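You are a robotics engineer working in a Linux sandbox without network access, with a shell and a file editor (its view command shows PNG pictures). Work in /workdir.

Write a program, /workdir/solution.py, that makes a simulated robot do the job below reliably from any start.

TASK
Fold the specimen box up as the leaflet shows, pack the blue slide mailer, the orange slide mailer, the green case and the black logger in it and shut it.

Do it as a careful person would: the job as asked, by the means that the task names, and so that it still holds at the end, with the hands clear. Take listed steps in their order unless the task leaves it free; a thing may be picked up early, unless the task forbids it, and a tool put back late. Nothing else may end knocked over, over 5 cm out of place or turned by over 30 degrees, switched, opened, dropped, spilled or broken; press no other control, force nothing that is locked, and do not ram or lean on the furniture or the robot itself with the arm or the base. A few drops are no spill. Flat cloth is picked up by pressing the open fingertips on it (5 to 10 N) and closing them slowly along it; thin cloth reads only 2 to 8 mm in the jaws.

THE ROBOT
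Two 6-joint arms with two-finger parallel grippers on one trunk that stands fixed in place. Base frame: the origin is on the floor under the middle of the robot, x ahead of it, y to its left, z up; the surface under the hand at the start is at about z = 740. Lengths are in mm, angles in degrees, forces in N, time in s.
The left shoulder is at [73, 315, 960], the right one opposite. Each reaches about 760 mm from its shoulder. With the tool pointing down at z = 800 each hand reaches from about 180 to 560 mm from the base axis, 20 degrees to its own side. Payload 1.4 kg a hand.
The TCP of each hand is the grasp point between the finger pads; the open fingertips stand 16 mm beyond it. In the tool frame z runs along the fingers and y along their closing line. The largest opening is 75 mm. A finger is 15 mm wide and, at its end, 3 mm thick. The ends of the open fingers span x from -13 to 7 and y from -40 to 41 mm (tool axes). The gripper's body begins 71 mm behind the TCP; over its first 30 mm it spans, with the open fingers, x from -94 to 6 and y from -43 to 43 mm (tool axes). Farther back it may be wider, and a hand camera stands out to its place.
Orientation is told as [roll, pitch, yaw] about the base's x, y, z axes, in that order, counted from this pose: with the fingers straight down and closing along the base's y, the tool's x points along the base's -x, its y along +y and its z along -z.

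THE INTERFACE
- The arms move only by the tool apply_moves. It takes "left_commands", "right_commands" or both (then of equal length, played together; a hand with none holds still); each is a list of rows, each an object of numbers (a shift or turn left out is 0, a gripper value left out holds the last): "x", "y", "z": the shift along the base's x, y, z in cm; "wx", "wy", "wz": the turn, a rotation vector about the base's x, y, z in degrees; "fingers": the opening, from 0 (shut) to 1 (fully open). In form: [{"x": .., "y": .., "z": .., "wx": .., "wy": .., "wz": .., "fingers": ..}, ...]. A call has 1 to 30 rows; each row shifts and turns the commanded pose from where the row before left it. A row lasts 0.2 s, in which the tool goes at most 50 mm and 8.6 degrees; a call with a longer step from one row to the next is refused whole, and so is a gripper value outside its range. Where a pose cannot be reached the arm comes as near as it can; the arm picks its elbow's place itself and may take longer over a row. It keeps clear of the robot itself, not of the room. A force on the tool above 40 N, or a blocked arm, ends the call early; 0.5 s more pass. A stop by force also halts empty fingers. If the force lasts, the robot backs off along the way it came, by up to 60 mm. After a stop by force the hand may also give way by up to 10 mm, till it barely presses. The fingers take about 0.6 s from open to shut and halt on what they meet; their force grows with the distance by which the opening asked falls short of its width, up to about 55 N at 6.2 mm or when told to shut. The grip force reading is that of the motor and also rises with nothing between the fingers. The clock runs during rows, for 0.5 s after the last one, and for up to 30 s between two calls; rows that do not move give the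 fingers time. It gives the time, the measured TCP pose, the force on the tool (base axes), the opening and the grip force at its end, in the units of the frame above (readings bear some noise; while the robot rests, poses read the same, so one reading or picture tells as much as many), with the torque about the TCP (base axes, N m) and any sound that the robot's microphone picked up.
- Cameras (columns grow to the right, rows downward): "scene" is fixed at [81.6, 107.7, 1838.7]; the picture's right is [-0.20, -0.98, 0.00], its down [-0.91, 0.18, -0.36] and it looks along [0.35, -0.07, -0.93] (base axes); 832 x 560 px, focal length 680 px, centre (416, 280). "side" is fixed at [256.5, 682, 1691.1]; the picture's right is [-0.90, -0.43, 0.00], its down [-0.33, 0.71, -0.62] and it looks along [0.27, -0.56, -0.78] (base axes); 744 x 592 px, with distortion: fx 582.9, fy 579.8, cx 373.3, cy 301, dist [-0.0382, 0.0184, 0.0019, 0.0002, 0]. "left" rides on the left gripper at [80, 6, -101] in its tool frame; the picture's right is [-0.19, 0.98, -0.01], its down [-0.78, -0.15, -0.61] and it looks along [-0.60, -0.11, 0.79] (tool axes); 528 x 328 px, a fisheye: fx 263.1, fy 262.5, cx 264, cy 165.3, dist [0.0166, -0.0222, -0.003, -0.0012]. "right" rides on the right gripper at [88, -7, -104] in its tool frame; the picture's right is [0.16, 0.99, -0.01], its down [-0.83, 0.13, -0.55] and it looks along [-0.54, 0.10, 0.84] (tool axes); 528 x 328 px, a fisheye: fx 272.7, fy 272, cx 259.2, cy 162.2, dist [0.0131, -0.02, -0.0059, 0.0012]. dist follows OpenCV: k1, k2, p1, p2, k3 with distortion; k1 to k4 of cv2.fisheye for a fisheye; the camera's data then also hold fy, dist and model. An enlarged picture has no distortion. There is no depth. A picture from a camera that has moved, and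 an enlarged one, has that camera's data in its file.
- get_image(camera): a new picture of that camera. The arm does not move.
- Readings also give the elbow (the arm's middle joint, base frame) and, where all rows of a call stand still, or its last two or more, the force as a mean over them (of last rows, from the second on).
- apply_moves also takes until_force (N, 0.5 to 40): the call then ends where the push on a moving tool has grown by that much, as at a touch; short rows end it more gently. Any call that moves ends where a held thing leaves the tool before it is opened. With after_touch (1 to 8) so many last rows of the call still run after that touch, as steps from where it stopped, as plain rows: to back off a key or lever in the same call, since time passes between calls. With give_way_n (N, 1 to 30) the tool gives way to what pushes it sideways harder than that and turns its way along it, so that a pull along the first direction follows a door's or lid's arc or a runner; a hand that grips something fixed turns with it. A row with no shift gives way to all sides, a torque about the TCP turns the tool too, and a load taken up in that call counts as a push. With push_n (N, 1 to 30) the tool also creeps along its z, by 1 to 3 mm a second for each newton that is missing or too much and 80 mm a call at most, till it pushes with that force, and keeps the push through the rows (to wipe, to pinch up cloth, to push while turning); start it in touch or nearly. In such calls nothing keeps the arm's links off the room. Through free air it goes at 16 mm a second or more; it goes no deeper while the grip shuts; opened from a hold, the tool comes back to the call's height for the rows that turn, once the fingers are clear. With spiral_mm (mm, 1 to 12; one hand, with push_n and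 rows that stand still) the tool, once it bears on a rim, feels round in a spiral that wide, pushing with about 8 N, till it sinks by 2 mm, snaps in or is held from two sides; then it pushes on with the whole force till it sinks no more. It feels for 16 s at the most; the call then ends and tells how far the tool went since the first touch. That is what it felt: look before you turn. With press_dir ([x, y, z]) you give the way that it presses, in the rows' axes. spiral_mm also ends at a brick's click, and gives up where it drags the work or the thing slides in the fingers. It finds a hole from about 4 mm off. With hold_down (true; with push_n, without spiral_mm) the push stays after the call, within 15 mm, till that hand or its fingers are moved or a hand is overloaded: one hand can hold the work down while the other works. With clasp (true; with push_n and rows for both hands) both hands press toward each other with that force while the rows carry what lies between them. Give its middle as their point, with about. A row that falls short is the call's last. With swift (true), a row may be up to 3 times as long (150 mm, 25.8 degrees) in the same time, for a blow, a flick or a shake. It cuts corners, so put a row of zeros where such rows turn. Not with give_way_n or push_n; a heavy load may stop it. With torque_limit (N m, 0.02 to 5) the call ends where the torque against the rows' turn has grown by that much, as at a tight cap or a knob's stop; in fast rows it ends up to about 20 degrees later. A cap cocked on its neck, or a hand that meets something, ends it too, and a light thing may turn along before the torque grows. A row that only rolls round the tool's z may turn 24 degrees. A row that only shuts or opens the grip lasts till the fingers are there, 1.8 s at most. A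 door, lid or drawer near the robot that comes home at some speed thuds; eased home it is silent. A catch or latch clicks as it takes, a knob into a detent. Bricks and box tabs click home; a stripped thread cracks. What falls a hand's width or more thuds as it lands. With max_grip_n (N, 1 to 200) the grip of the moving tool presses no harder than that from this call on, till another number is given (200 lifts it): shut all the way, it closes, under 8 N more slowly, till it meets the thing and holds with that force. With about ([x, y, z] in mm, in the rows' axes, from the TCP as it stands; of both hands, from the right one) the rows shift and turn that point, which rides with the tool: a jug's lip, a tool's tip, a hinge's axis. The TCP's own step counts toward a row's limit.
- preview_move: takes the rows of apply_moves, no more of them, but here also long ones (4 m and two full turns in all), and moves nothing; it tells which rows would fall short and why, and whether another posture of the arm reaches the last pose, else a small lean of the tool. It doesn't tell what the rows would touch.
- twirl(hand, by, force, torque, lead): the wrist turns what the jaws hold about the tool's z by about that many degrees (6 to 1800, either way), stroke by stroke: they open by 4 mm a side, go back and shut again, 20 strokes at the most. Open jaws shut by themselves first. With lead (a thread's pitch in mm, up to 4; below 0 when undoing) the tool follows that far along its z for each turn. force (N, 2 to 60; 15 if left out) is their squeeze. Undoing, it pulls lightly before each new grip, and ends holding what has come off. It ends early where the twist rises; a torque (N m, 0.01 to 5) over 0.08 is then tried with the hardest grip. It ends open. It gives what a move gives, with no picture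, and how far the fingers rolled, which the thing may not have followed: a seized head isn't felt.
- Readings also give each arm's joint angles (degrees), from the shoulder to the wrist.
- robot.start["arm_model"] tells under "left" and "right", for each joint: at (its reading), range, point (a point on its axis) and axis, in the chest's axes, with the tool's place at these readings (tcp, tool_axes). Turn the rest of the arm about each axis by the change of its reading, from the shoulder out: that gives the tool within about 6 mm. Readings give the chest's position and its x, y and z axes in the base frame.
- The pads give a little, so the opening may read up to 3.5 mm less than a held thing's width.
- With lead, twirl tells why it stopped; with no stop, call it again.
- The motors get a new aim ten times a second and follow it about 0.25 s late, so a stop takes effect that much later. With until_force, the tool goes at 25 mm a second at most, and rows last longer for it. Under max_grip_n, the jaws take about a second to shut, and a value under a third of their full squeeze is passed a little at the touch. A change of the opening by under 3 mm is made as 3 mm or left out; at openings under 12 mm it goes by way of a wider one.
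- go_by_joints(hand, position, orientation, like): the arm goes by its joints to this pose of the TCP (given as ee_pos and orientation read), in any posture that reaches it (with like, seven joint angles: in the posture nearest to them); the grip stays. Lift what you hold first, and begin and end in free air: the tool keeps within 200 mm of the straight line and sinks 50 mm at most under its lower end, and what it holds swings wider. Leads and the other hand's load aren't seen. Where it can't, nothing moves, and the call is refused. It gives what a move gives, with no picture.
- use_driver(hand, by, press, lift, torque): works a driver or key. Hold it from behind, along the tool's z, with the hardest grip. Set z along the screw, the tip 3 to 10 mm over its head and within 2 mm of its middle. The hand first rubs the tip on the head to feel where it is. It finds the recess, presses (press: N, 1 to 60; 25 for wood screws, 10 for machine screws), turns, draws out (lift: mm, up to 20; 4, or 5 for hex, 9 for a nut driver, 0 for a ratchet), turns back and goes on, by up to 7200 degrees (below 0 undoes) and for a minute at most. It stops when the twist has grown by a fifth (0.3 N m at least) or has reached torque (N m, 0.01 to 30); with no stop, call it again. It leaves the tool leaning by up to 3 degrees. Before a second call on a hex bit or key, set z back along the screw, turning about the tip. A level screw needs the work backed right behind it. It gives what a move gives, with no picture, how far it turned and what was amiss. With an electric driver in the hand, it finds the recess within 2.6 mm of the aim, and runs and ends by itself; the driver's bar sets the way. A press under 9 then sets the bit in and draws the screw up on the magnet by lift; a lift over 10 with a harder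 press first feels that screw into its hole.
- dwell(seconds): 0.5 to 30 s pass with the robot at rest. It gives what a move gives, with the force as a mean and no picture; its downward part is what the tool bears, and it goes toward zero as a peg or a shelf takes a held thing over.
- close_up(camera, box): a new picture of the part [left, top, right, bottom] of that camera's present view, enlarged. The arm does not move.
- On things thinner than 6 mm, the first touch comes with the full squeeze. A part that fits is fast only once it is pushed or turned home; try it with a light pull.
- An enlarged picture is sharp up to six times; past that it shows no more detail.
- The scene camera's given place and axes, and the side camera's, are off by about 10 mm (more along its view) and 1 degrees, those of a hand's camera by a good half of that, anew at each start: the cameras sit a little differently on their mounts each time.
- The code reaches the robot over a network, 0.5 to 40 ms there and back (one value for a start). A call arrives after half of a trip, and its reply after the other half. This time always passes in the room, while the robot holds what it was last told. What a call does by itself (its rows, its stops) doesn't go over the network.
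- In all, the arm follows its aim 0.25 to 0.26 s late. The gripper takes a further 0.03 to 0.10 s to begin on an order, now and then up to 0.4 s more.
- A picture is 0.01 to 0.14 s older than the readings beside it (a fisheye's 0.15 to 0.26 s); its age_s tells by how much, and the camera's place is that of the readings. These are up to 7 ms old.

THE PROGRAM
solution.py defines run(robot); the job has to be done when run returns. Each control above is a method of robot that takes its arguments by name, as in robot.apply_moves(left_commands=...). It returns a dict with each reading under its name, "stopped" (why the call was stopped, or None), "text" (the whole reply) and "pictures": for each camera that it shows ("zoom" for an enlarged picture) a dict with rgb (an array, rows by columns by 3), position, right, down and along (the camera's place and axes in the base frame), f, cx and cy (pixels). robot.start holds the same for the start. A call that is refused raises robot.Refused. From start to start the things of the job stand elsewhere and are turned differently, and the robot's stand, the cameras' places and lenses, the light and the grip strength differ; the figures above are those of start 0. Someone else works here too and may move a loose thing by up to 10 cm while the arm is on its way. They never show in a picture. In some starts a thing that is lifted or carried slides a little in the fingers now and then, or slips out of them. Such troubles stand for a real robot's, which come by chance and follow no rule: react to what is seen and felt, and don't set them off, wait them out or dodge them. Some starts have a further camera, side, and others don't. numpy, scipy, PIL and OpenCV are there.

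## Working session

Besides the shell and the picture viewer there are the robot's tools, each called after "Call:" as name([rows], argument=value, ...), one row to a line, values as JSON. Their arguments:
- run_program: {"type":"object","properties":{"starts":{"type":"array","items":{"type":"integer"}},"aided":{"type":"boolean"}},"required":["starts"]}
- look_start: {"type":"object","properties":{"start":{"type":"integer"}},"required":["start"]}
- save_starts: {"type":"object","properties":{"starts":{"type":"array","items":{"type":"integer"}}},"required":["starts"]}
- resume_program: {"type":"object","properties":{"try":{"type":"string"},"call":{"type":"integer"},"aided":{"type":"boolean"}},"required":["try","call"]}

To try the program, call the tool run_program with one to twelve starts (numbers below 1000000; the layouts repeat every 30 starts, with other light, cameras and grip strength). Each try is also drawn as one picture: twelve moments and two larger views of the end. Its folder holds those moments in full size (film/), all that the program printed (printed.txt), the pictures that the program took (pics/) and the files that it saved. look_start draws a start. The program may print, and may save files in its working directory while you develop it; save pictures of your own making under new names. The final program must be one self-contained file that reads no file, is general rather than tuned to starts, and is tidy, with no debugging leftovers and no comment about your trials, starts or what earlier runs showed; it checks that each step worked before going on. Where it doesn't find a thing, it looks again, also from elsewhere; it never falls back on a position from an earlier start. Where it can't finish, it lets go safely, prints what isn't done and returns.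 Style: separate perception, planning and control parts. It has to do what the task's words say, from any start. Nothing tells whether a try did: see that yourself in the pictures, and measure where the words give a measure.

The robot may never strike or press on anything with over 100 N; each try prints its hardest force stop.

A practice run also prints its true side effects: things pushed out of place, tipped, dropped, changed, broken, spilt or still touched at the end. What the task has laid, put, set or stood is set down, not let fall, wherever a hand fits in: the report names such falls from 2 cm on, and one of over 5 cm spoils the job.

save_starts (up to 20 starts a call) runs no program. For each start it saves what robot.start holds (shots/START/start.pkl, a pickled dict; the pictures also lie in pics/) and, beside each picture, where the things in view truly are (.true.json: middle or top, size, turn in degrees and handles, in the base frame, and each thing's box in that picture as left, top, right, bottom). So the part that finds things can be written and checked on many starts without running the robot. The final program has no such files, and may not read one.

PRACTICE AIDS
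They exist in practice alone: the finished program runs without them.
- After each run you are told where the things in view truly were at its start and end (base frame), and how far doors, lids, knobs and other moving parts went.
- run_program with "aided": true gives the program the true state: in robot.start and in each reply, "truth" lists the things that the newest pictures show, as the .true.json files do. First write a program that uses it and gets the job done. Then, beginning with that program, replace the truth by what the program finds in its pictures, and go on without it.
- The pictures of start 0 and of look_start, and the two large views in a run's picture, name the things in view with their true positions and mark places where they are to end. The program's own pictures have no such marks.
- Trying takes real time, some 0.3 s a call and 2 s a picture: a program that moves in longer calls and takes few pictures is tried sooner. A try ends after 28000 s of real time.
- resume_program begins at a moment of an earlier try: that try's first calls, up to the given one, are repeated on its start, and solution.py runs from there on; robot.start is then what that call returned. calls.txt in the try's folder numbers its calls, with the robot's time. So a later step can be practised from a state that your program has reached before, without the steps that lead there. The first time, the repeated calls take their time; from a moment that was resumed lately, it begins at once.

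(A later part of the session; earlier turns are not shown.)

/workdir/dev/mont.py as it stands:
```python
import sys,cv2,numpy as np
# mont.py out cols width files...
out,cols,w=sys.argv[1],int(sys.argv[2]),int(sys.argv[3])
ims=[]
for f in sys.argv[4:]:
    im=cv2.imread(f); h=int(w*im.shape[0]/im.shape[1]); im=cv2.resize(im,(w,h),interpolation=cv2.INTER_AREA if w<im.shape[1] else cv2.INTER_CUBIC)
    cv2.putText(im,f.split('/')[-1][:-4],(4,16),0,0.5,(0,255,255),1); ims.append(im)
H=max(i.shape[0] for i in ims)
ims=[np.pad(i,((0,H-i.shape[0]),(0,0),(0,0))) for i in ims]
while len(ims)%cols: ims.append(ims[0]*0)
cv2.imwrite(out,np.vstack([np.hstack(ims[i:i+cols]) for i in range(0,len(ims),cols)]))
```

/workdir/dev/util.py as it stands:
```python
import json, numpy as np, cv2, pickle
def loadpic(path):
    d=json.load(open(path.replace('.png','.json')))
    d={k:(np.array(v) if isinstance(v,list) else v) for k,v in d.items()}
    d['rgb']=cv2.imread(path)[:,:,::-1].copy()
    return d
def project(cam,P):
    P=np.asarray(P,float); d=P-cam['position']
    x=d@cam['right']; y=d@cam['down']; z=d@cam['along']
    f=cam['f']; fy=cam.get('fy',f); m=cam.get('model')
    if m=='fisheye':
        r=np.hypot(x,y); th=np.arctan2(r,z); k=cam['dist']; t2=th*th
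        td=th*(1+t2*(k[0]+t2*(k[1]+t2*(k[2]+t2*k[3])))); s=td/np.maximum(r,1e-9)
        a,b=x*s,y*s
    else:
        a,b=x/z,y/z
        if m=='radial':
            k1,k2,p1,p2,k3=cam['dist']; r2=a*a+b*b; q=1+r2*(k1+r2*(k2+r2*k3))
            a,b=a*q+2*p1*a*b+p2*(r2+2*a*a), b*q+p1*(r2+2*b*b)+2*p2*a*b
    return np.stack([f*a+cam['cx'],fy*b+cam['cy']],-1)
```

View /workdir/pics/m.png

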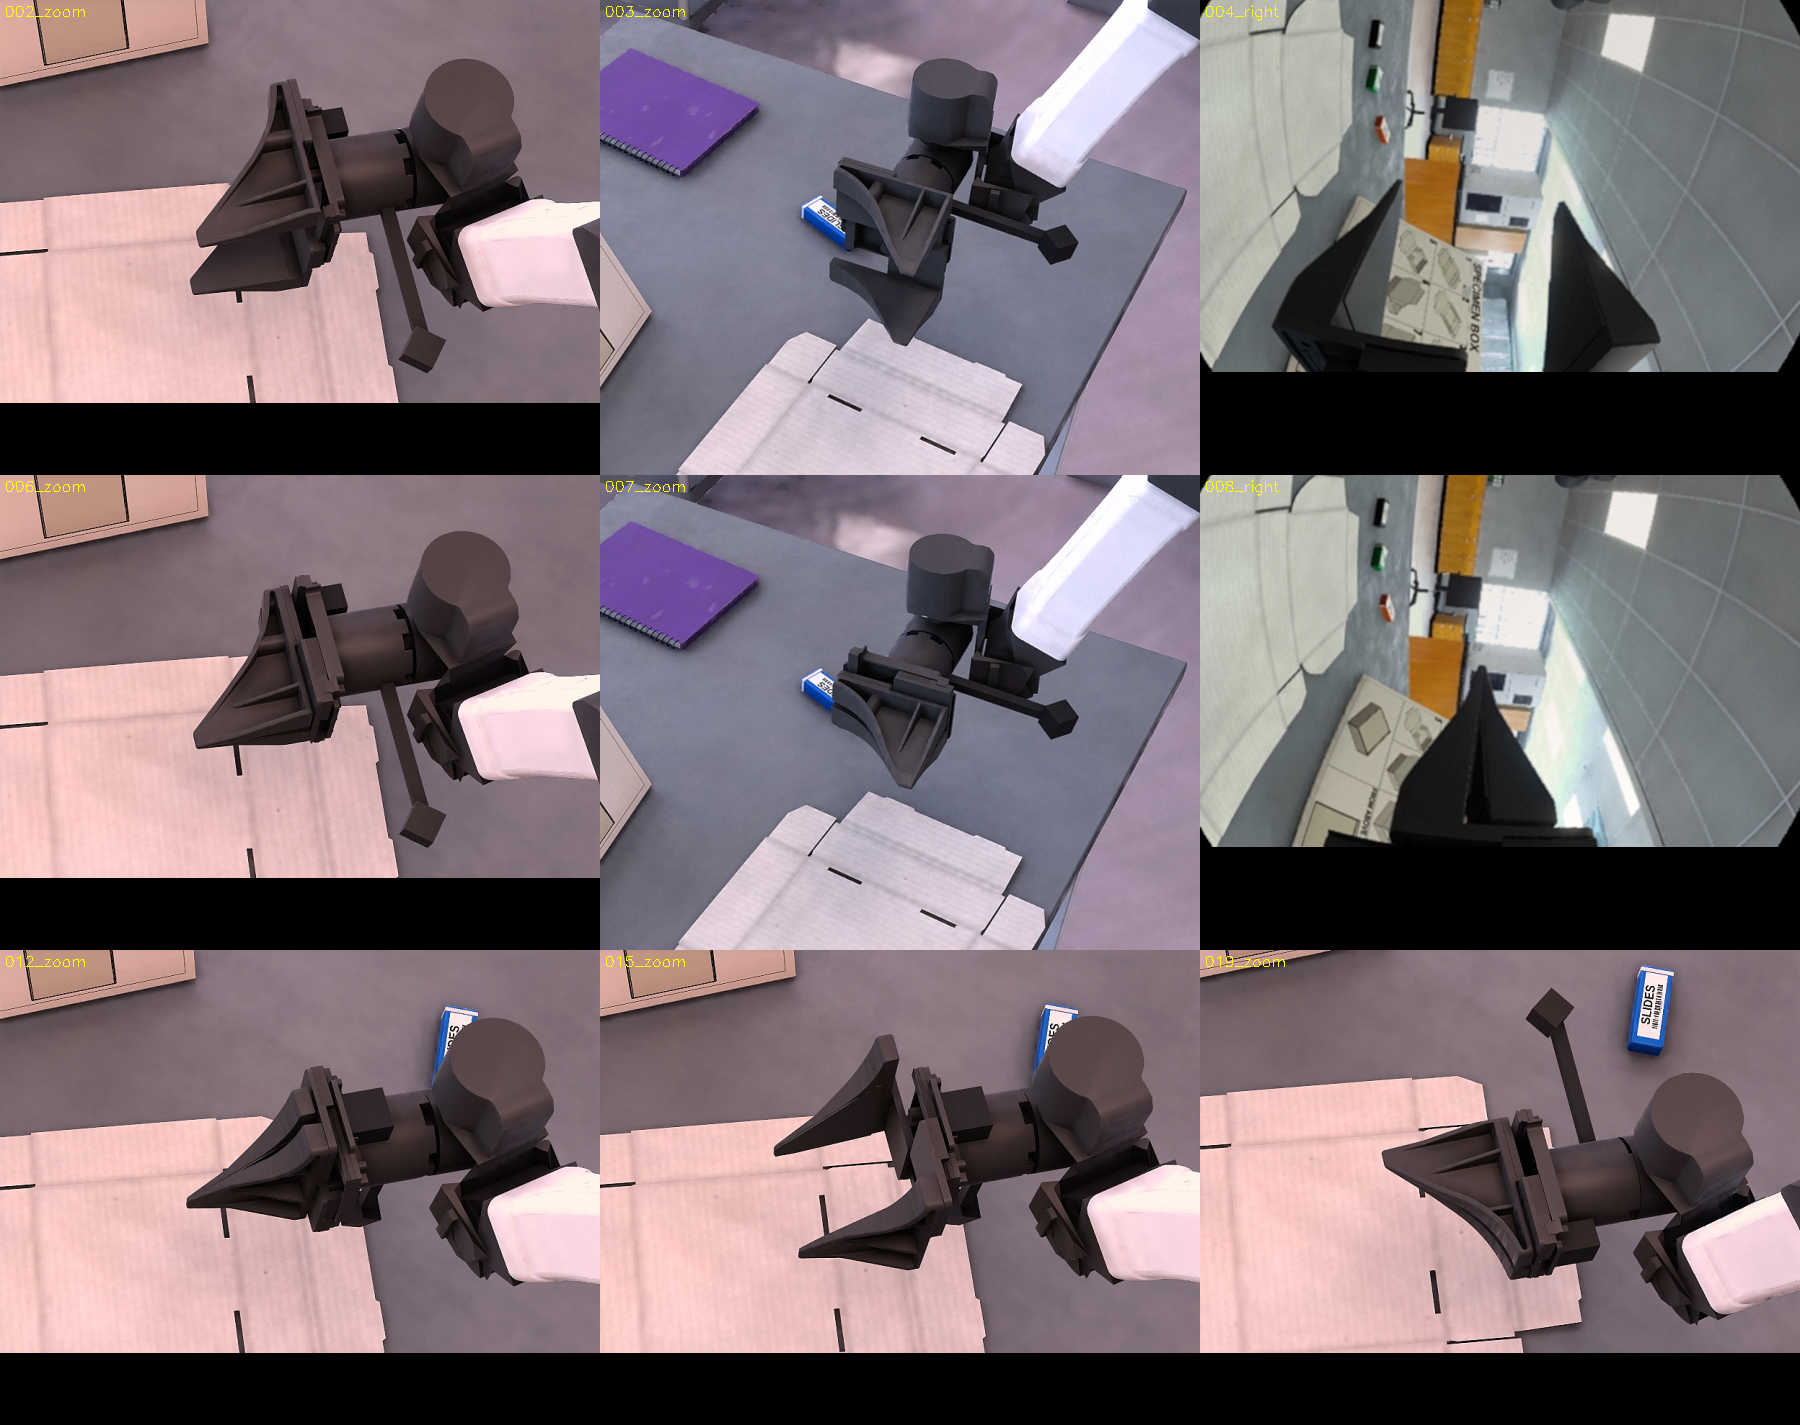

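```bash
cd /workdir; cat > dev/grip.py <<'EOF'
import sys; sys.path.insert(0,'dev')
from util import *
from scipy.spatial.transform import Rotation as Rot
R0=np.diag([-1.,1,-1])
out=[]
for f,p,o,ax in (('006',[450.1,-49.5,949.1],[89.7,0,-.1],0),('019',[450.3,-50.6,950.9],[-90,-.2,179.9],0),('012',[450.4,-51.1,948.6],[110.4,-89.7,-20.1],1)):
    cam=loadpic(f'runs/004_start0/pics/{f}_zoom.png')
    R=Rot.from_euler('xyz',o,degrees=True).as_matrix()@R0
    S=2.6
    A,Z=np.meshgrid(np.arange(-120,120,1/S),np.arange(-240,40,1/S))
    P=np.array(p)+A[...,None]*R[:,ax]+Z[...,None]*R[:,2]
    px=project(cam,P).astype(np.float32)
    im=cv2.remap(cam['rgb'],px[...,0],px[...,1],cv2.INTER_CUBIC)
    im=(255*(im/255.)**0.6).astype(np.uint8)
    for a in range(-120,120,20): cv2.line(im,(int((a+120)*S),0),(int((a+120)*S),2000),(0,255,0) if a else (255,0,0),1)
    for a in range(-240,40,20): cv2.line(im,(0,int((a+240)*S)),(2000,int((a+240)*S)),(0,255,0) if a else (255,0,0),1)
    out.append(im)
    print(R.T@(cam['position']-p))
cv2.imwrite('pics/m.png',np.hstack(out)[...,::-1])
EOF
python3 dev/grip.py
```

```text
[368.77380436 890.40753032 151.8965476 ]
[-372.07247632 -886.50662559  157.65625633]
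[-887.98864261  372.32655476  162.35146203]
```

View /workdir/pics/m.png

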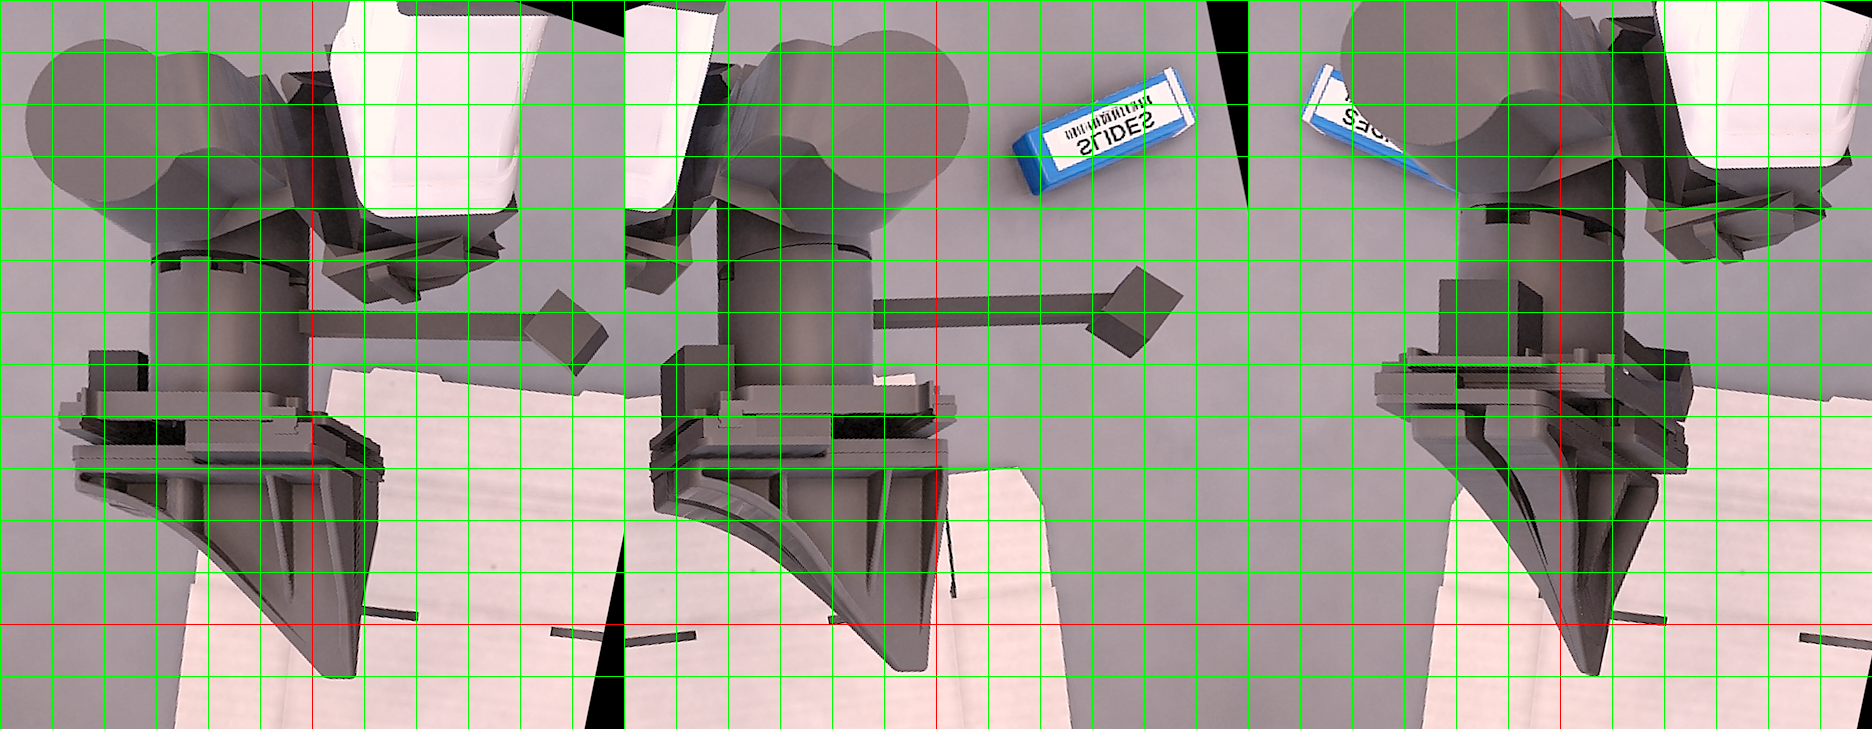

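```bash
cd /workdir
python3 - <<'EOF'
import pickle,numpy as np
np.set_printoptions(precision=2,suppress=True)
for s in (0,1,5):
  st=pickle.load(open(f'/workdir/shots/{s}/start.pkl','rb'))
  for h in ('left','right'):
    m=st['arm_model'][h]; P=np.array(m['point']); A=np.array(m['axis']); q=m['at']; T=np.array(m['tool_axes']); tcp=np.array(m['tcp'])
    # wrist centre
    M=np.array([A[5],-A[6]]).T; t=np.linalg.lstsq(M,P[6]-P[5],rcond=None)[0]; W=P[5]+t[0]*A[5]
    r=P[1]-P[0]; r[2]=0; r0=np.linalg.norm(r); r/=r0
    def ang(d): return np.degrees(np.arctan2(d@r,d[2]))
    print(h,q,'r0',round(r0,1),'az',round(np.degrees(np.arctan2(r[1],r[0])),2),'L1',np.linalg.norm(P[3]-P[1]).round(1),ang(P[3]-P[1]).round(2),'L2',np.linalg.norm(P[4]-P[3]).round(1),ang(P[4]-P[3]).round(2),'L3',np.linalg.norm(W-P[4]).round(1),ang(W-P[4]).round(2),'W in tool',T@(W-tcp),'lat',(W-P[0])@A[1], 'zlat',np.degrees(np.arcsin(T[2]@A[1])).round(2), 'j5ax',T@A[5], 'j6',T@A[6])
EOF
```

```text
left [-50.87, 23.88, 0.0, 82.15, 73.43, 90.35, -50.68] r0 20.0 az 50.89 L1 264.0 23.89 L2 252.2 92.27 L3 74.1 179.41 W in tool [ -44.09   -0.03 -166.29] lat -0.005101553575476876 zlat 0.35 j5ax [-0.63  0.77  0.  ] j6 [-0.  0. -1.]
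right [-19.47, 6.64, 0.0, 104.56, 68.72, 90.95, -19.3] r0 20.0 az -19.25 L1 264.0 6.63 L2 252.2 97.43 L3 74.0 179.88 W in tool [ -44.06    0.02 -166.36] lat 0.009120000000036887 zlat -0.95 j5ax [ 0.94  0.33 -0.  ] j6 [ 0. -0.  1.]
left [-54.27, 1.47, 0.0, 100.97, 77.22, 91.07, -54.12] r0 20.0 az 54.16 L1 264.0 1.48 L2 252.2 88.68 L3 73.9 179.64 W in tool [ -43.97    0.01 -166.32] lat 0.05906000000000669 zlat 1.07 j5ax [-0.59  0.81 -0.  ] j6 [-0.  0. -1.]
right [-14.54, 27.54, 0.0, 78.94, 73.28, 90.64, -14.41] r0 20.0 az -14.45 L1 264.0 27.53 L2 252.3 92.73 L3 74.0 179.79 W in tool [ -43.97    0.04 -166.28] lat -0.020299999999977246 zlat -0.64 j5ax [ 0.97  0.25 -0.  ] j6 [-0.  0.  1.]
left [16.95, 14.83, 0.0, 94.75, 70.25, 90.26, 17.0] r0 20.0 az -17.17 L1 264.0 14.84 L2 252.2 95.83 L3 74.0 179.81 W in tool [ -44.03   -0.04 -166.3 ] lat -0.0010699999999829162 zlat 0.26 j5ax [-0.96 -0.29 -0.  ] j6 [ 0.  0. -1.]
right [45.59, 20.15, 0.0, 87.62, 71.87, 89.6, 45.51] r0 20.0 az 45.61 L1 264.0 20.15 L2 252.2 94.0 L3 74.0 179.62 W in tool [ -44.04    0.04 -166.29] lat 0.01317562263726217 zlat 0.4 j5ax [ 0.7  -0.71 -0.  ] j6 [-0.  0.  1.]
```

```bash
cd /workdir; cat > dev/kin.py <<'EOF'
import numpy as np
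from scipy.spatial.transform import Rotation as Rot
R0=np.diag([-1.,1,-1])
SIDE={'left':1,'right':-1}
WRIST=np.array([-44.,0,-166.3])
LO=np.array([-148,-88,2,-88,2,-118.]); HI=np.array([173,118,175,88,178,118.])
def unit(v):
    v=np.asarray(v,float); return v/np.linalg.norm(v)
def rot(v): return Rot.from_rotvec(np.radians(v)).as_matrix()
def rotvec(R): return np.degrees(Rot.from_matrix(R).as_rotvec())
def from_rpy(o): return Rot.from_euler('xyz',o,degrees=True).as_matrix()@R0
def to_rpy(R): return Rot.from_matrix(R@R0).as_euler('xyz',degrees=True)
def frame(z,x=None,y=None):
    z=unit(z)
    if x is None:
        x=unit(np.cross(y,z))
    else:
        x=np.asarray(x,float); x=unit(x-z*(x@z))
    return np.stack([x,np.cross(z,x),z],1)
def ik(hand,p,R):
    """returns q (6), slack (mm of reach left), points"""
    s=SIDE[hand]; W=p+R@WRIST; d=W-np.array([60,300*s,960.])
    az=np.arctan2(d[1],d[0]); r=np.array([np.cos(az),np.sin(az),0]); lat=np.array([-r[1],r[0],0])
    z=R[:,2]; q5=90+s*np.degrees(np.arcsin(np.clip(z@lat,-1,1)))
    a3=np.arctan2(z@r,z[2])%(2*np.pi)
    if a3>np.radians(330): a3-=2*np.pi
    a=np.hypot(d[0],d[1])-20-74*np.sin(a3); b=d[2]-74*np.cos(a3); L=np.hypot(a,b)
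    c=np.clip((L*L-264**2-252.2**2)/(2*264*252.2),-1,1); e=np.arccos(c)
    a1=np.arctan2(a,b)-np.arctan2(252.2*np.sin(e),264+252.2*np.cos(e))
    q2=np.degrees(a1); q3=np.degrees(e)+13.76; q4=np.degrees(a3)-q2-q3
    j5=-np.cos(a3)*r+np.sin(a3)*np.array([0,0,1.]); t=R.T@j5
    q6=-s*np.degrees(np.arctan2(t[1],-t[0]))
    return np.array([-s*np.degrees(az),q2,q3,q4,q5,q6]),516.2-L
def fk(hand,q):
    s=SIDE[hand]; q=np.radians(q); az=-s*q[0]; r=np.array([np.cos(az),np.sin(az),0]); lat=np.array([-r[1],r[0],0]); up=np.array([0,0,1.])
    dr=lambda a: np.sin(a)*r+np.cos(a)*up
    S=np.array([60,300*s,960.])+20*r; E=S+264*dr(q[1]); F=E+252.2*dr(q[1]+q[2]-np.radians(13.76)); a3=q[1]+q[2]+q[3]; W=F+74*dr(a3)
    b=s*(q[4]-np.pi/2); z=np.cos(b)*dr(a3)+np.sin(b)*lat; j5=dr(a3-np.pi/2)
    x0=-j5; y0=np.cross(z,x0); g=-s*q[5]
    x=np.cos(g)*x0+np.sin(g)*y0
    R=np.stack([x,np.cross(z,x),z],1)
    return W-R@WRIST,R,(S,E,F,W)
def margin(hand,p,R):
    q,sl=ik(hand,p,R)
    return min(np.min(q-LO),np.min(HI-q),sl/2)
if __name__=='__main__':
    np.set_printoptions(precision=1,suppress=True)
    for h,p,o,q in (('left',[255.5,596.1,951],[.6,-.1,.2],[-50.9,23.9,82.2,73.4,90.3,-50.7]),('right',[450.6,-49.4,952.8],[90.1,-0.4,0.0],[11.0,45.2,108.8,-64.4,11.0,90.0]),('right',[450.3,-50.6,950.9],[-90.0,-0.2,179.9],[13.5,34.7,132.8,-77.6,13.7,-89.7]),('right',[299.1,-402.9,949.3],[-.9,.2,-.1],[-19.5,6.6,104.6,68.7,90.9,-19.3])):
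        print(ik(h,np.array(p),from_rpy(o)),q); a=fk(h,q); print(a[0],to_rpy(a[1]))
    for tilt in (-30,-20,-10,0,15,30,45,60):
      for roll in (0,90):
        ok=[]
        for r in range(100,800,5):
            z=np.array([np.sin(np.radians(tilt)),0,-np.cos(np.radians(tilt))]); R=frame(z,y=[0,1,0])@rot([0,0,roll])
            if margin('right',np.array([60+r,-300,745.])-17*z,R)>2: ok.append(r)
        print(tilt,roll,(min(ok),max(ok)) if ok else None)
EOF
python3 dev/kin.py
```

```text
(array([-50.9,  23.8,  82.2,  73.4,  90.3, -50.7]), np.float64(89.32302517414513)) [-50.9, 23.9, 82.2, 73.4, 90.3, -50.7]
[255.6 596.1 950.7] [ 0.6 -0.1  0.2]
(array([ 11. ,  45.2, 108.8, -64.5,  11. ,  90.1]), np.float64(167.40689738173705)) [11.0, 45.2, 108.8, -64.4, 11.0, 90.0]
[450.5 -49.2 952.6] [90.1 -0.4 -0. ]
(array([ 13.5,  34.7, 132.8, -77.5,  13.6, -89.8]), np.float64(254.18011014753068)) [13.5, 34.7, 132.8, -77.6, 13.7, -89.7]
[450.6 -50.8 950.9] [-90.   -0.2 179.8]
(array([-19.5,   6.7, 104.5,  68.7,  90.9, -19.4]), np.float64(153.61277950210922)) [-19.5, 6.6, 104.6, 68.7, 90.9, -19.3]
[ 298.7 -402.7  949.5] [-0.9  0.2 -0.2]
-30 0 (100, 340)
-30 90 (100, 370)
-20 0 (100, 395)
-20 90 (100, 430)
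-10 0 (100, 440)
-10 90 (100, 480)
0 0 (100, 485)
0 90 (100, 525)
15 0 (130, 550)
15 90 (165, 595)
30 0 (200, 620)
30 90 (235, 655)
45 0 (265, 680)
45 90 (285, 710)
60 0 (345, 730)
60 90 (100, 745)
```

```bash
cd /workdir; cat > dev/rig.py <<'EOF'
import numpy as np, pickle
from kin import *
np.set_printoptions(precision=1,suppress=True,linewidth=200)
HANDS=('left','right')
def interp(a,b,mm,deg):
    (p0,R0_),(p1,R1)=a,b
    w=rotvec(R1@R0_.T); n=max(1,int(np.ceil(max(np.linalg.norm(p1-p0)/mm,np.linalg.norm(w)/deg)-1e-6)))
    return [(p0+(p1-p0)*k/n,rot(w*k/n)@R0_) for k in range(1,n+1)]
class Rig:
    def __init__(s,robot,cmd=None):
        s.robot=robot; s.r=robot.start; s.cmd=cmd or {h:s.pose(h) for h in HANDS}; s.log=[]; s.n=0
    def pose(s,h): return np.array(s.r[h+'_ee_pos']),from_rpy(s.r[h+'_orientation'])
    def say(s,tag='',hands=HANDS):
        for h in hands:
            p,R=s.pose(h)
            print(f"[{s.n}] {tag} {h[0]} p{p} e{p-s.cmd[h][0]} er{rotvec(R@s.cmd[h][1].T)} F{np.array(s.r[h+'_contact_force'])} g{s.r[h+'_grip_width']}",s.r['stopped'] or '')
    def call(s,name,**kw):
        r=getattr(s.robot,name)(**kw); s.n+=1
        if 'left_ee_pos' in r: s.r=r
        if 'truth' in r: s.truth=r['truth']
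        return r
    def play(s,left=None,right=None,mm=30,deg=7,hold=0,fl=None,fr=None,**kw):
        """left/right: list of waypoints (p,R); both resampled together"""
        W={h:w for h,w in (('left',left),('right',right)) if w is not None}; F={'left':fl,'right':fr}
        rows={h:[] for h in W}; cur={h:s.cmd[h] for h in W}
        for k in range(max(len(w) for w in W.values())):
            tg={h:(np.asarray(w[k][0],float),w[k][1]) if k<len(w) else cur[h] for h,w in W.items()}
            n=max(len(interp(cur[h],tg[h],mm,deg)) for h in W)
            for h in W:
                d=(tg[h][0]-cur[h][0])/n/10; w=rotvec(tg[h][1]@cur[h][1].T)/n
                rows[h]+=[dict(x=d[0],y=d[1],z=d[2],wx=w[0],wy=w[1],wz=w[2]) for _ in range(n)]
                cur[h]=tg[h]
        for h in W:
            rows[h]+=[{} for _ in range(hold)]
            if F[h] is not None:
                if not rows[h]: rows[h]=[{}]
                for r in rows[h]: r['fingers']=F[h]
            rows[h]=[{k:float(v) for k,v in r.items()} for r in rows[h]]
        N=len(next(iter(rows.values())))
        for i in range(0,N,30):
            r=s.call('apply_moves',**{h+'_commands':rows[h][i:i+30] for h in W},**kw)
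            if r['stopped']:
                for h in W: s.cmd[h]=s.pose(h)
                return r
        s.cmd.update(cur); return r
    def shift(s,h,d,**kw):
        return s.play(**{h:[(s.cmd[h][0]+np.array(d,float),s.cmd[h][1])]},**kw)
    def look(s,cam,box=None):
        r=s.call('get_image',camera=cam) if box is None else s.call('close_up',camera=cam,box=[int(b) for b in box])
        pic=r['pictures'][cam if box is None else 'zoom']
        s.log.append(dict(n=s.n,cam=cam,zoom=box is not None,pic=pic,r={k:v for k,v in s.r.items() if k not in('pictures','text','truth')},truth=r.get('truth')))
        return pic
    def zoom(s,cam,P,half=120):
        c=s.cams[cam] if hasattr(s,'cams') else s.robot.start['pictures'][cam]; d=np.asarray(P,float)-c['position']; z=d@c['along']
        u,v=c['f']*(d@c['right'])/z+c['cx'],c['f']*(d@c['down'])/z+c['cy']; a=half*c['f']/z
        H,Wd=c['rgb'].shape[:2]
        return s.look(cam,[max(0,u-a*1.4),max(0,v-a),min(Wd,u+a*1.4),min(H,v+a)])
    def angles(s):
        out=[]
        for t in s.truth:
            if t['name']=='specimen box': out.append(f"box{t['centre']} yaw{t['yaw']} tilt{t['tilt']}")
            elif 'now' in t: out.append(f"{t['name'][13:]}={t['now']:.0f}")
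        print('   truth:',', '.join(out))
    def save(s): pickle.dump(s.log,open('log.pkl','wb'))
def tilted(hand,tip,tilt,heading,roll=0):
    """tool pointing down, leaning so that it points along heading (deg) by tilt; returns TCP pose for given tip"""
    a=np.radians(heading); d=np.array([np.cos(a),np.sin(a),0]); t=np.radians(tilt)
    z=np.sin(t)*d-np.cos(t)*np.array([0,0,1.]); R=frame(z,y=[-d[1],d[0],0])@rot([0,0,roll])
    return np.asarray(tip,float)-17*z,R
EOF
cat > solution.py <<'EOF'
import sys; sys.path.insert(0,'/workdir/dev')
from rig import *
def run(robot):
    g=Rig(robot)
    g.zoom('scene',[480,60,740],210)
    g.zoom('side',[480,60,740],230)
    for h,sg in (('right',-1),('left',1)):
        home=g.cmd[h]
        for tip,tilt,hd,roll in (([450,100*sg,830],0,-20*sg,0),([450,100*sg,780],20,-30*sg,0),([470,0,780],30,-35*sg,0),([470,0,780],30,-35*sg,80),([470,0,780],30,-35*sg,-80),([470,100*sg,790],45,-80*sg,0),([350,0,780],0,-45*sg,0),([560,0,780],40,-30*sg,0)):
            P=tilted(h,tip,tilt,hd,roll); print(margin(h,*P))
            g.play(**{h:[P]},hold=2,fl=1,fr=1); g.say('go',[h])
            g.look(h)
            if roll==0 and tilt in (20,45): g.look(h,[100,30,428,230])
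            g.zoom('scene',tip,150)
        g.play(**{h:[home]})
    g.save()
EOF
```

```text
(no output)
```

Call:
run_program(starts=[0], aided=true)

```text
start 0: the program ran to its end; ended at 60 s after 56 calls; force stops 0; side effects: none; picture: runs/005_start0/film.png
truly, at the start (base frame, mm): specimen box middle [473.0, -13.0, 741.0], turned -7.0 degrees; blue slide mailer middle [622.0, -324.0, 748.0], turned -24.0 degrees; specimen box inside top [473.0, -11.0, 743.0], turned -7.0 degrees; orange slide mailer middle [668.0, 454.0, 748.0], turned -146.0 degrees; green case middle [535.0, 404.0, 749.0], turned 144.0 degrees; black logger middle [449.0, 414.0, 748.0], turned -19.0 degrees; specimen box inner wall middle [453.0, -176.0, 741.0], turned to -0.0 degrees (shut 90.0, open 0.0); specimen box wall top middle [456.0, -148.0, 741.0], turned to -0.0 degrees (shut 90.0, open 0.0); specimen box left front ear middle [344.0, -105.0, 741.0], turned to -0.0 degrees (shut 90.0, open 0.0); specimen box front wall middle [460.0, -119.0, 741.0], turned to -0.0 degrees (shut 90.0, open 0.0); specimen box right front ear middle [576.0, -133.0, 741.0], turned to -0.0 degrees (shut 90.0, open 0.0)
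truly, at the end (base frame, mm): specimen box middle [473.0, -13.0, 741.0], turned -7.0 degrees; blue slide mailer middle [622.0, -324.0, 748.0], turned -24.0 degrees; specimen box inside top [473.0, -11.0, 743.0], turned -7.0 degrees; orange slide mailer middle [668.0, 454.0, 748.0], turned -146.0 degrees; green case middle [535.0, 404.0, 749.0], turned 144.0 degrees; black logger middle [449.0, 414.0, 748.0], turned -19.0 degrees; specimen box inner wall middle [453.0, -176.0, 741.0], turned to -0.0 degrees (shut 90.0, open 0.0); specimen box wall top middle [456.0, -148.0, 741.0], turned to -0.0 degrees (shut 90.0, open 0.0); specimen box left front ear middle [344.0, -105.0, 741.0], turned to -0.0 degrees (shut 90.0, open 0.0); specimen box front wall middle [460.0, -119.0, 741.0], turned to -0.0 degrees (shut 90.0, open 0.0); specimen box right front ear middle [576.0, -133.0, 741.0], turned to -0.0 degrees (shut 90.0, open 0.0)
truly, parts that move: specimen box inner wall turns from 90 (shut) to 0 (open) degrees: -0 at the start, -0 to -0 on the way, -0 at the end; specimen box wall top turns from 90 (shut) to 0 (open) degrees: -0 at the start, -0 to -0 on the way, -0 at the end; specimen box left front ear turns from 90 (shut) to 0 (open) degrees: -0 at the start, -0 to -0 on the way, -0 at the end; specimen box front wall turns from 90 (shut) to 0 (open) degrees: -0 at the start, -0 to -0 on the way, -0 at the end; specimen box right front ear turns from 90 (shut) to 0 (open) degrees: -0 at the start, -0 to -0 on the way, -0 at the end; specimen box left side turns from 90 (shut) to 0 (open) degrees: 0 at the start, 0 to 0 on the way, 0 at the end; specimen box right side turns from 90 (shut) to 0 (open) degrees: 0 at the start, 0 to 0 on the way, 0 at the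 end; specimen box back wall turns from 90 (shut) to 0 (open) degrees: -0 at the start, -0 to -0 on the way, -0 at the end
18.500412014741272
[3] go r p[ 451.  -100.4  849. ] e[ 1.  -0.4  2. ] er[ 0.2 -0.5  0. ] F[-0.3 -0.8 -0.3] g75.0 
63.9442578151053
[6] go r p[ 443.6 -104.6  792.6] e[-1.4 -1.7 -3.4] er[-0.3  0.5 -0.3] F[ 0.   0.6 -0.5] g75.0 
56.718329598590316
[10] go r p[461.9  -6.6 796.5] e[-1.1 -1.7  1.8] er[-0.   0.2  0. ] F[-1.  -1.1  1. ] g75.0 
41.83720512239226
[13] go r p[461.7  -5.4 791.7] e[-1.3 -0.5 -3. ] er[-0.5  0.2  0.3] F[ 0.5  0.3 -0.4] g75.0 
44.30005453118868
[16] go r p[462.6  -6.9 791.9] e[-0.4 -2.  -2.8] er[-0.   0.3 -0.2] F[-0.5  0.1  0.9] g75.0 
48.02397437193437
[19] go r p[ 469.7 -113.9  803. ] e[ 1.8 -2.1  1. ] er[-0.2 -0.2  0. ] F[ 1.3 -0.5 -0.1] g75.0 
32.37626632326007
[23] go r p[351.2   0.  797.9] e[1.2 0.  0.9] er[0.4 0.  0.2] F[-1.  -0.2 -0.1] g75.0 
41.193820687162116
[26] go r p[548.9  -7.2 794.2] e[-1.6 -1.7  1.2] er[-0.1 -0.1 -0. ] F[-0.4  1.   0.1] g75.0 
18.500412014741272
[30] go l p[449.   98.9 846.7] e[-1.  -1.1 -0.3] er[-0.1 -0.3  0.1] F[-0.3  0.4  0.5] g75.0 
63.9442578151053
[33] go l p[444.3 102.3 792.3] e[-0.7 -0.6 -3.7] er[0.3 0.3 0.5] F[0.9 0.4 0. ] g75.0 
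56.718329598590316
[37] go l p[460.1   4.6 794.5] e[-2.9 -0.3 -0.2] er[ 0.   0.2 -0.1] F[-0.7  1.1  0.1] g75.0 
44.30005453118868
[40] go l p[462.6   6.1 790.6] e[-0.4  1.2 -4.1] er[-0.   0.5  0.4] F[ 0.1 -1.2 -0.9] g75.0 
41.83720512239226
[43] go l p[461.3   5.1 790.5] e[-1.7  0.2 -4.2] er[ 0.2  0.5 -0.2] F[ 0.9 -1.3 -0.1] g75.0 
48.02397437193437
[46] go l p[467.6 110.6 801.6] e[-0.3 -1.2 -0.4] er[ 0.  -0.1 -0. ] F[ 0.3 -1.   0.1] g75.0 
32.37626632326007
[50] go l p[348.4   0.1 797.2] e[-1.6  0.1  0.2] er[-0.3 -0.1 -0.1] F[-0.4  1.5 -0.1] g75.0 
41.193820687162116
[53] go l p[549.3   4.4 794.3] e[-1.2 -1.1  1.3] er[ 0.3 -0.2 -0.2] F[0.3 0.5 1.1] g75.0
```

```bash
cd /workdir/runs/005_start0/pics; python3 /workdir/dev/mont.py /workdir/pics/m.png 3 560 007_right.png 008_zoom.png 009_zoom.png 014_right.png 020_right.png 021_zoom.png 034_left.png 035_zoom.png 051_left.png
```

```text
[ WARN:0@0.007] global loadsave.cpp:275 findDecoder imread_('007_right.png'): can't open/read file: check file path/integrity
Traceback (most recent call last):
  File "/workdir/dev/mont.py", line 6, in <module>
    im=cv2.imread(f); h=int(w*im.shape[0]/im.shape[1]); im=cv2.resize(im,(w,h),interpolation=cv2.INTER_AREA if w<im.shape[1] else cv2.INTER_CUBIC)
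                              ^^^^^^^^
AttributeError: 'NoneType' object has no attribute 'shape'
```

View /workdir/pics/m.png

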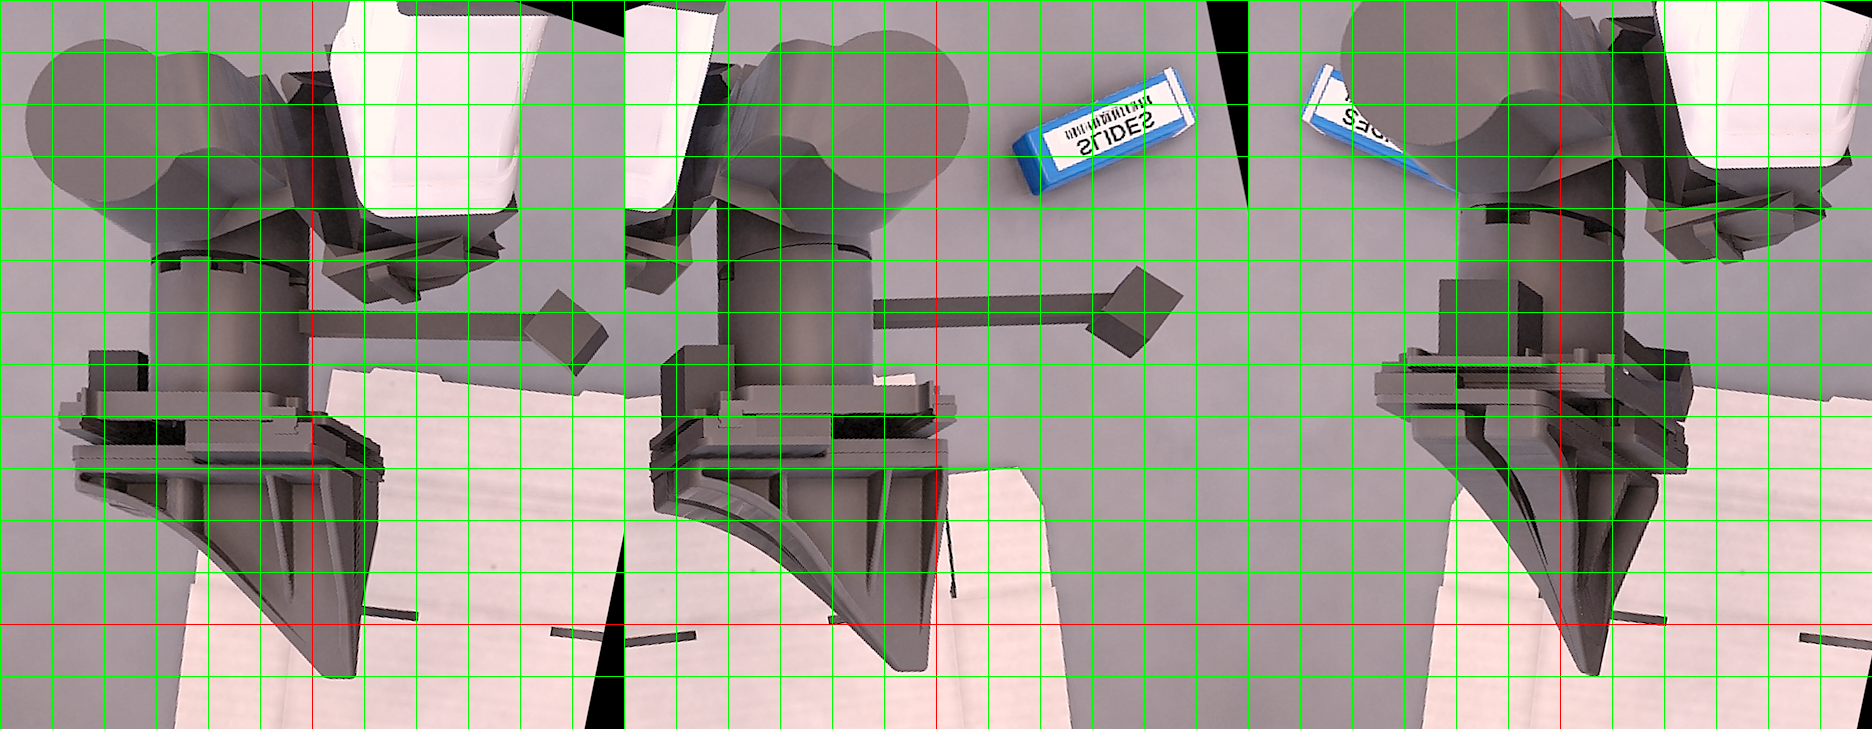

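```bash
cd /workdir/runs/005_start0/pics; ls *.png | tr '\n' ' '; cat ../calls.txt | head -12; cat > /workdir/dev/m <<'EOF'
#!/bin/bash
# m run cols width n1 n2 ... : montage of pictures by number
d=$(ls -d /workdir/runs/$1_* | head -1); c=$2; w=$3; shift 3; f=""
if [ $# -eq 0 ]; then f=$(ls $d/pics/*.png | grep -v /000_); else for n in "$@"; do f="$f $(ls $d/pics/$(printf %03d $n)_*.png)"; done; fi
rm -f /workdir/pics/m.png; python3 /workdir/dev/mont.py /workdir/pics/m.png $c $w $f
EOF
chmod +x /workdir/dev/m; ls -la --time-style=full-iso . | sed -n '12p;$p'
```

```text
000_left.png 000_right.png 000_scene.png 000_side.png 001_zoom.png 002_zoom.png 004_right.png 005_zoom.png 008_right.png 009_zoom.png 010_zoom.png 012_right.png 013_zoom.png 016_right.png 017_zoom.png 020_right.png 021_zoom.png 023_right.png 024_zoom.png 025_zoom.png 028_right.png 029_zoom.png 031_right.png 032_zoom.png 036_left.png 037_zoom.png 040_left.png 041_zoom.png 042_zoom.png 044_left.png 045_zoom.png 048_left.png 049_zoom.png 052_left.png 053_zoom.png 055_left.png 056_zoom.png 057_zoom.png 060_left.png 061_zoom.png 063_left.png 064_zoom.png 1 0.1 s close_up
2 0.1 s close_up
3 3.5 s apply_moves
4 3.5 s get_image
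5 3.5 s close_up
6 5.2 s apply_moves
7 5.3 s get_image
8 5.3 s close_up
9 5.3 s close_up
10 7.1 s apply_moves
11 7.1 s get_image
12 7.1 s close_up
-rw-r--r-- 1 agent agent    196 1970-01-01 00:00:00.000000000 +0000 001_zoom.json
-rw-r--r-- 1 agent agent 563130 1970-01-01 00:00:00.000000000 +0000 064_zoom.png
```

```bash
cd /workdir; dev/m 005 3 560 8 9 10 16 23 24 40 41 60
```

```text
(no output)
```

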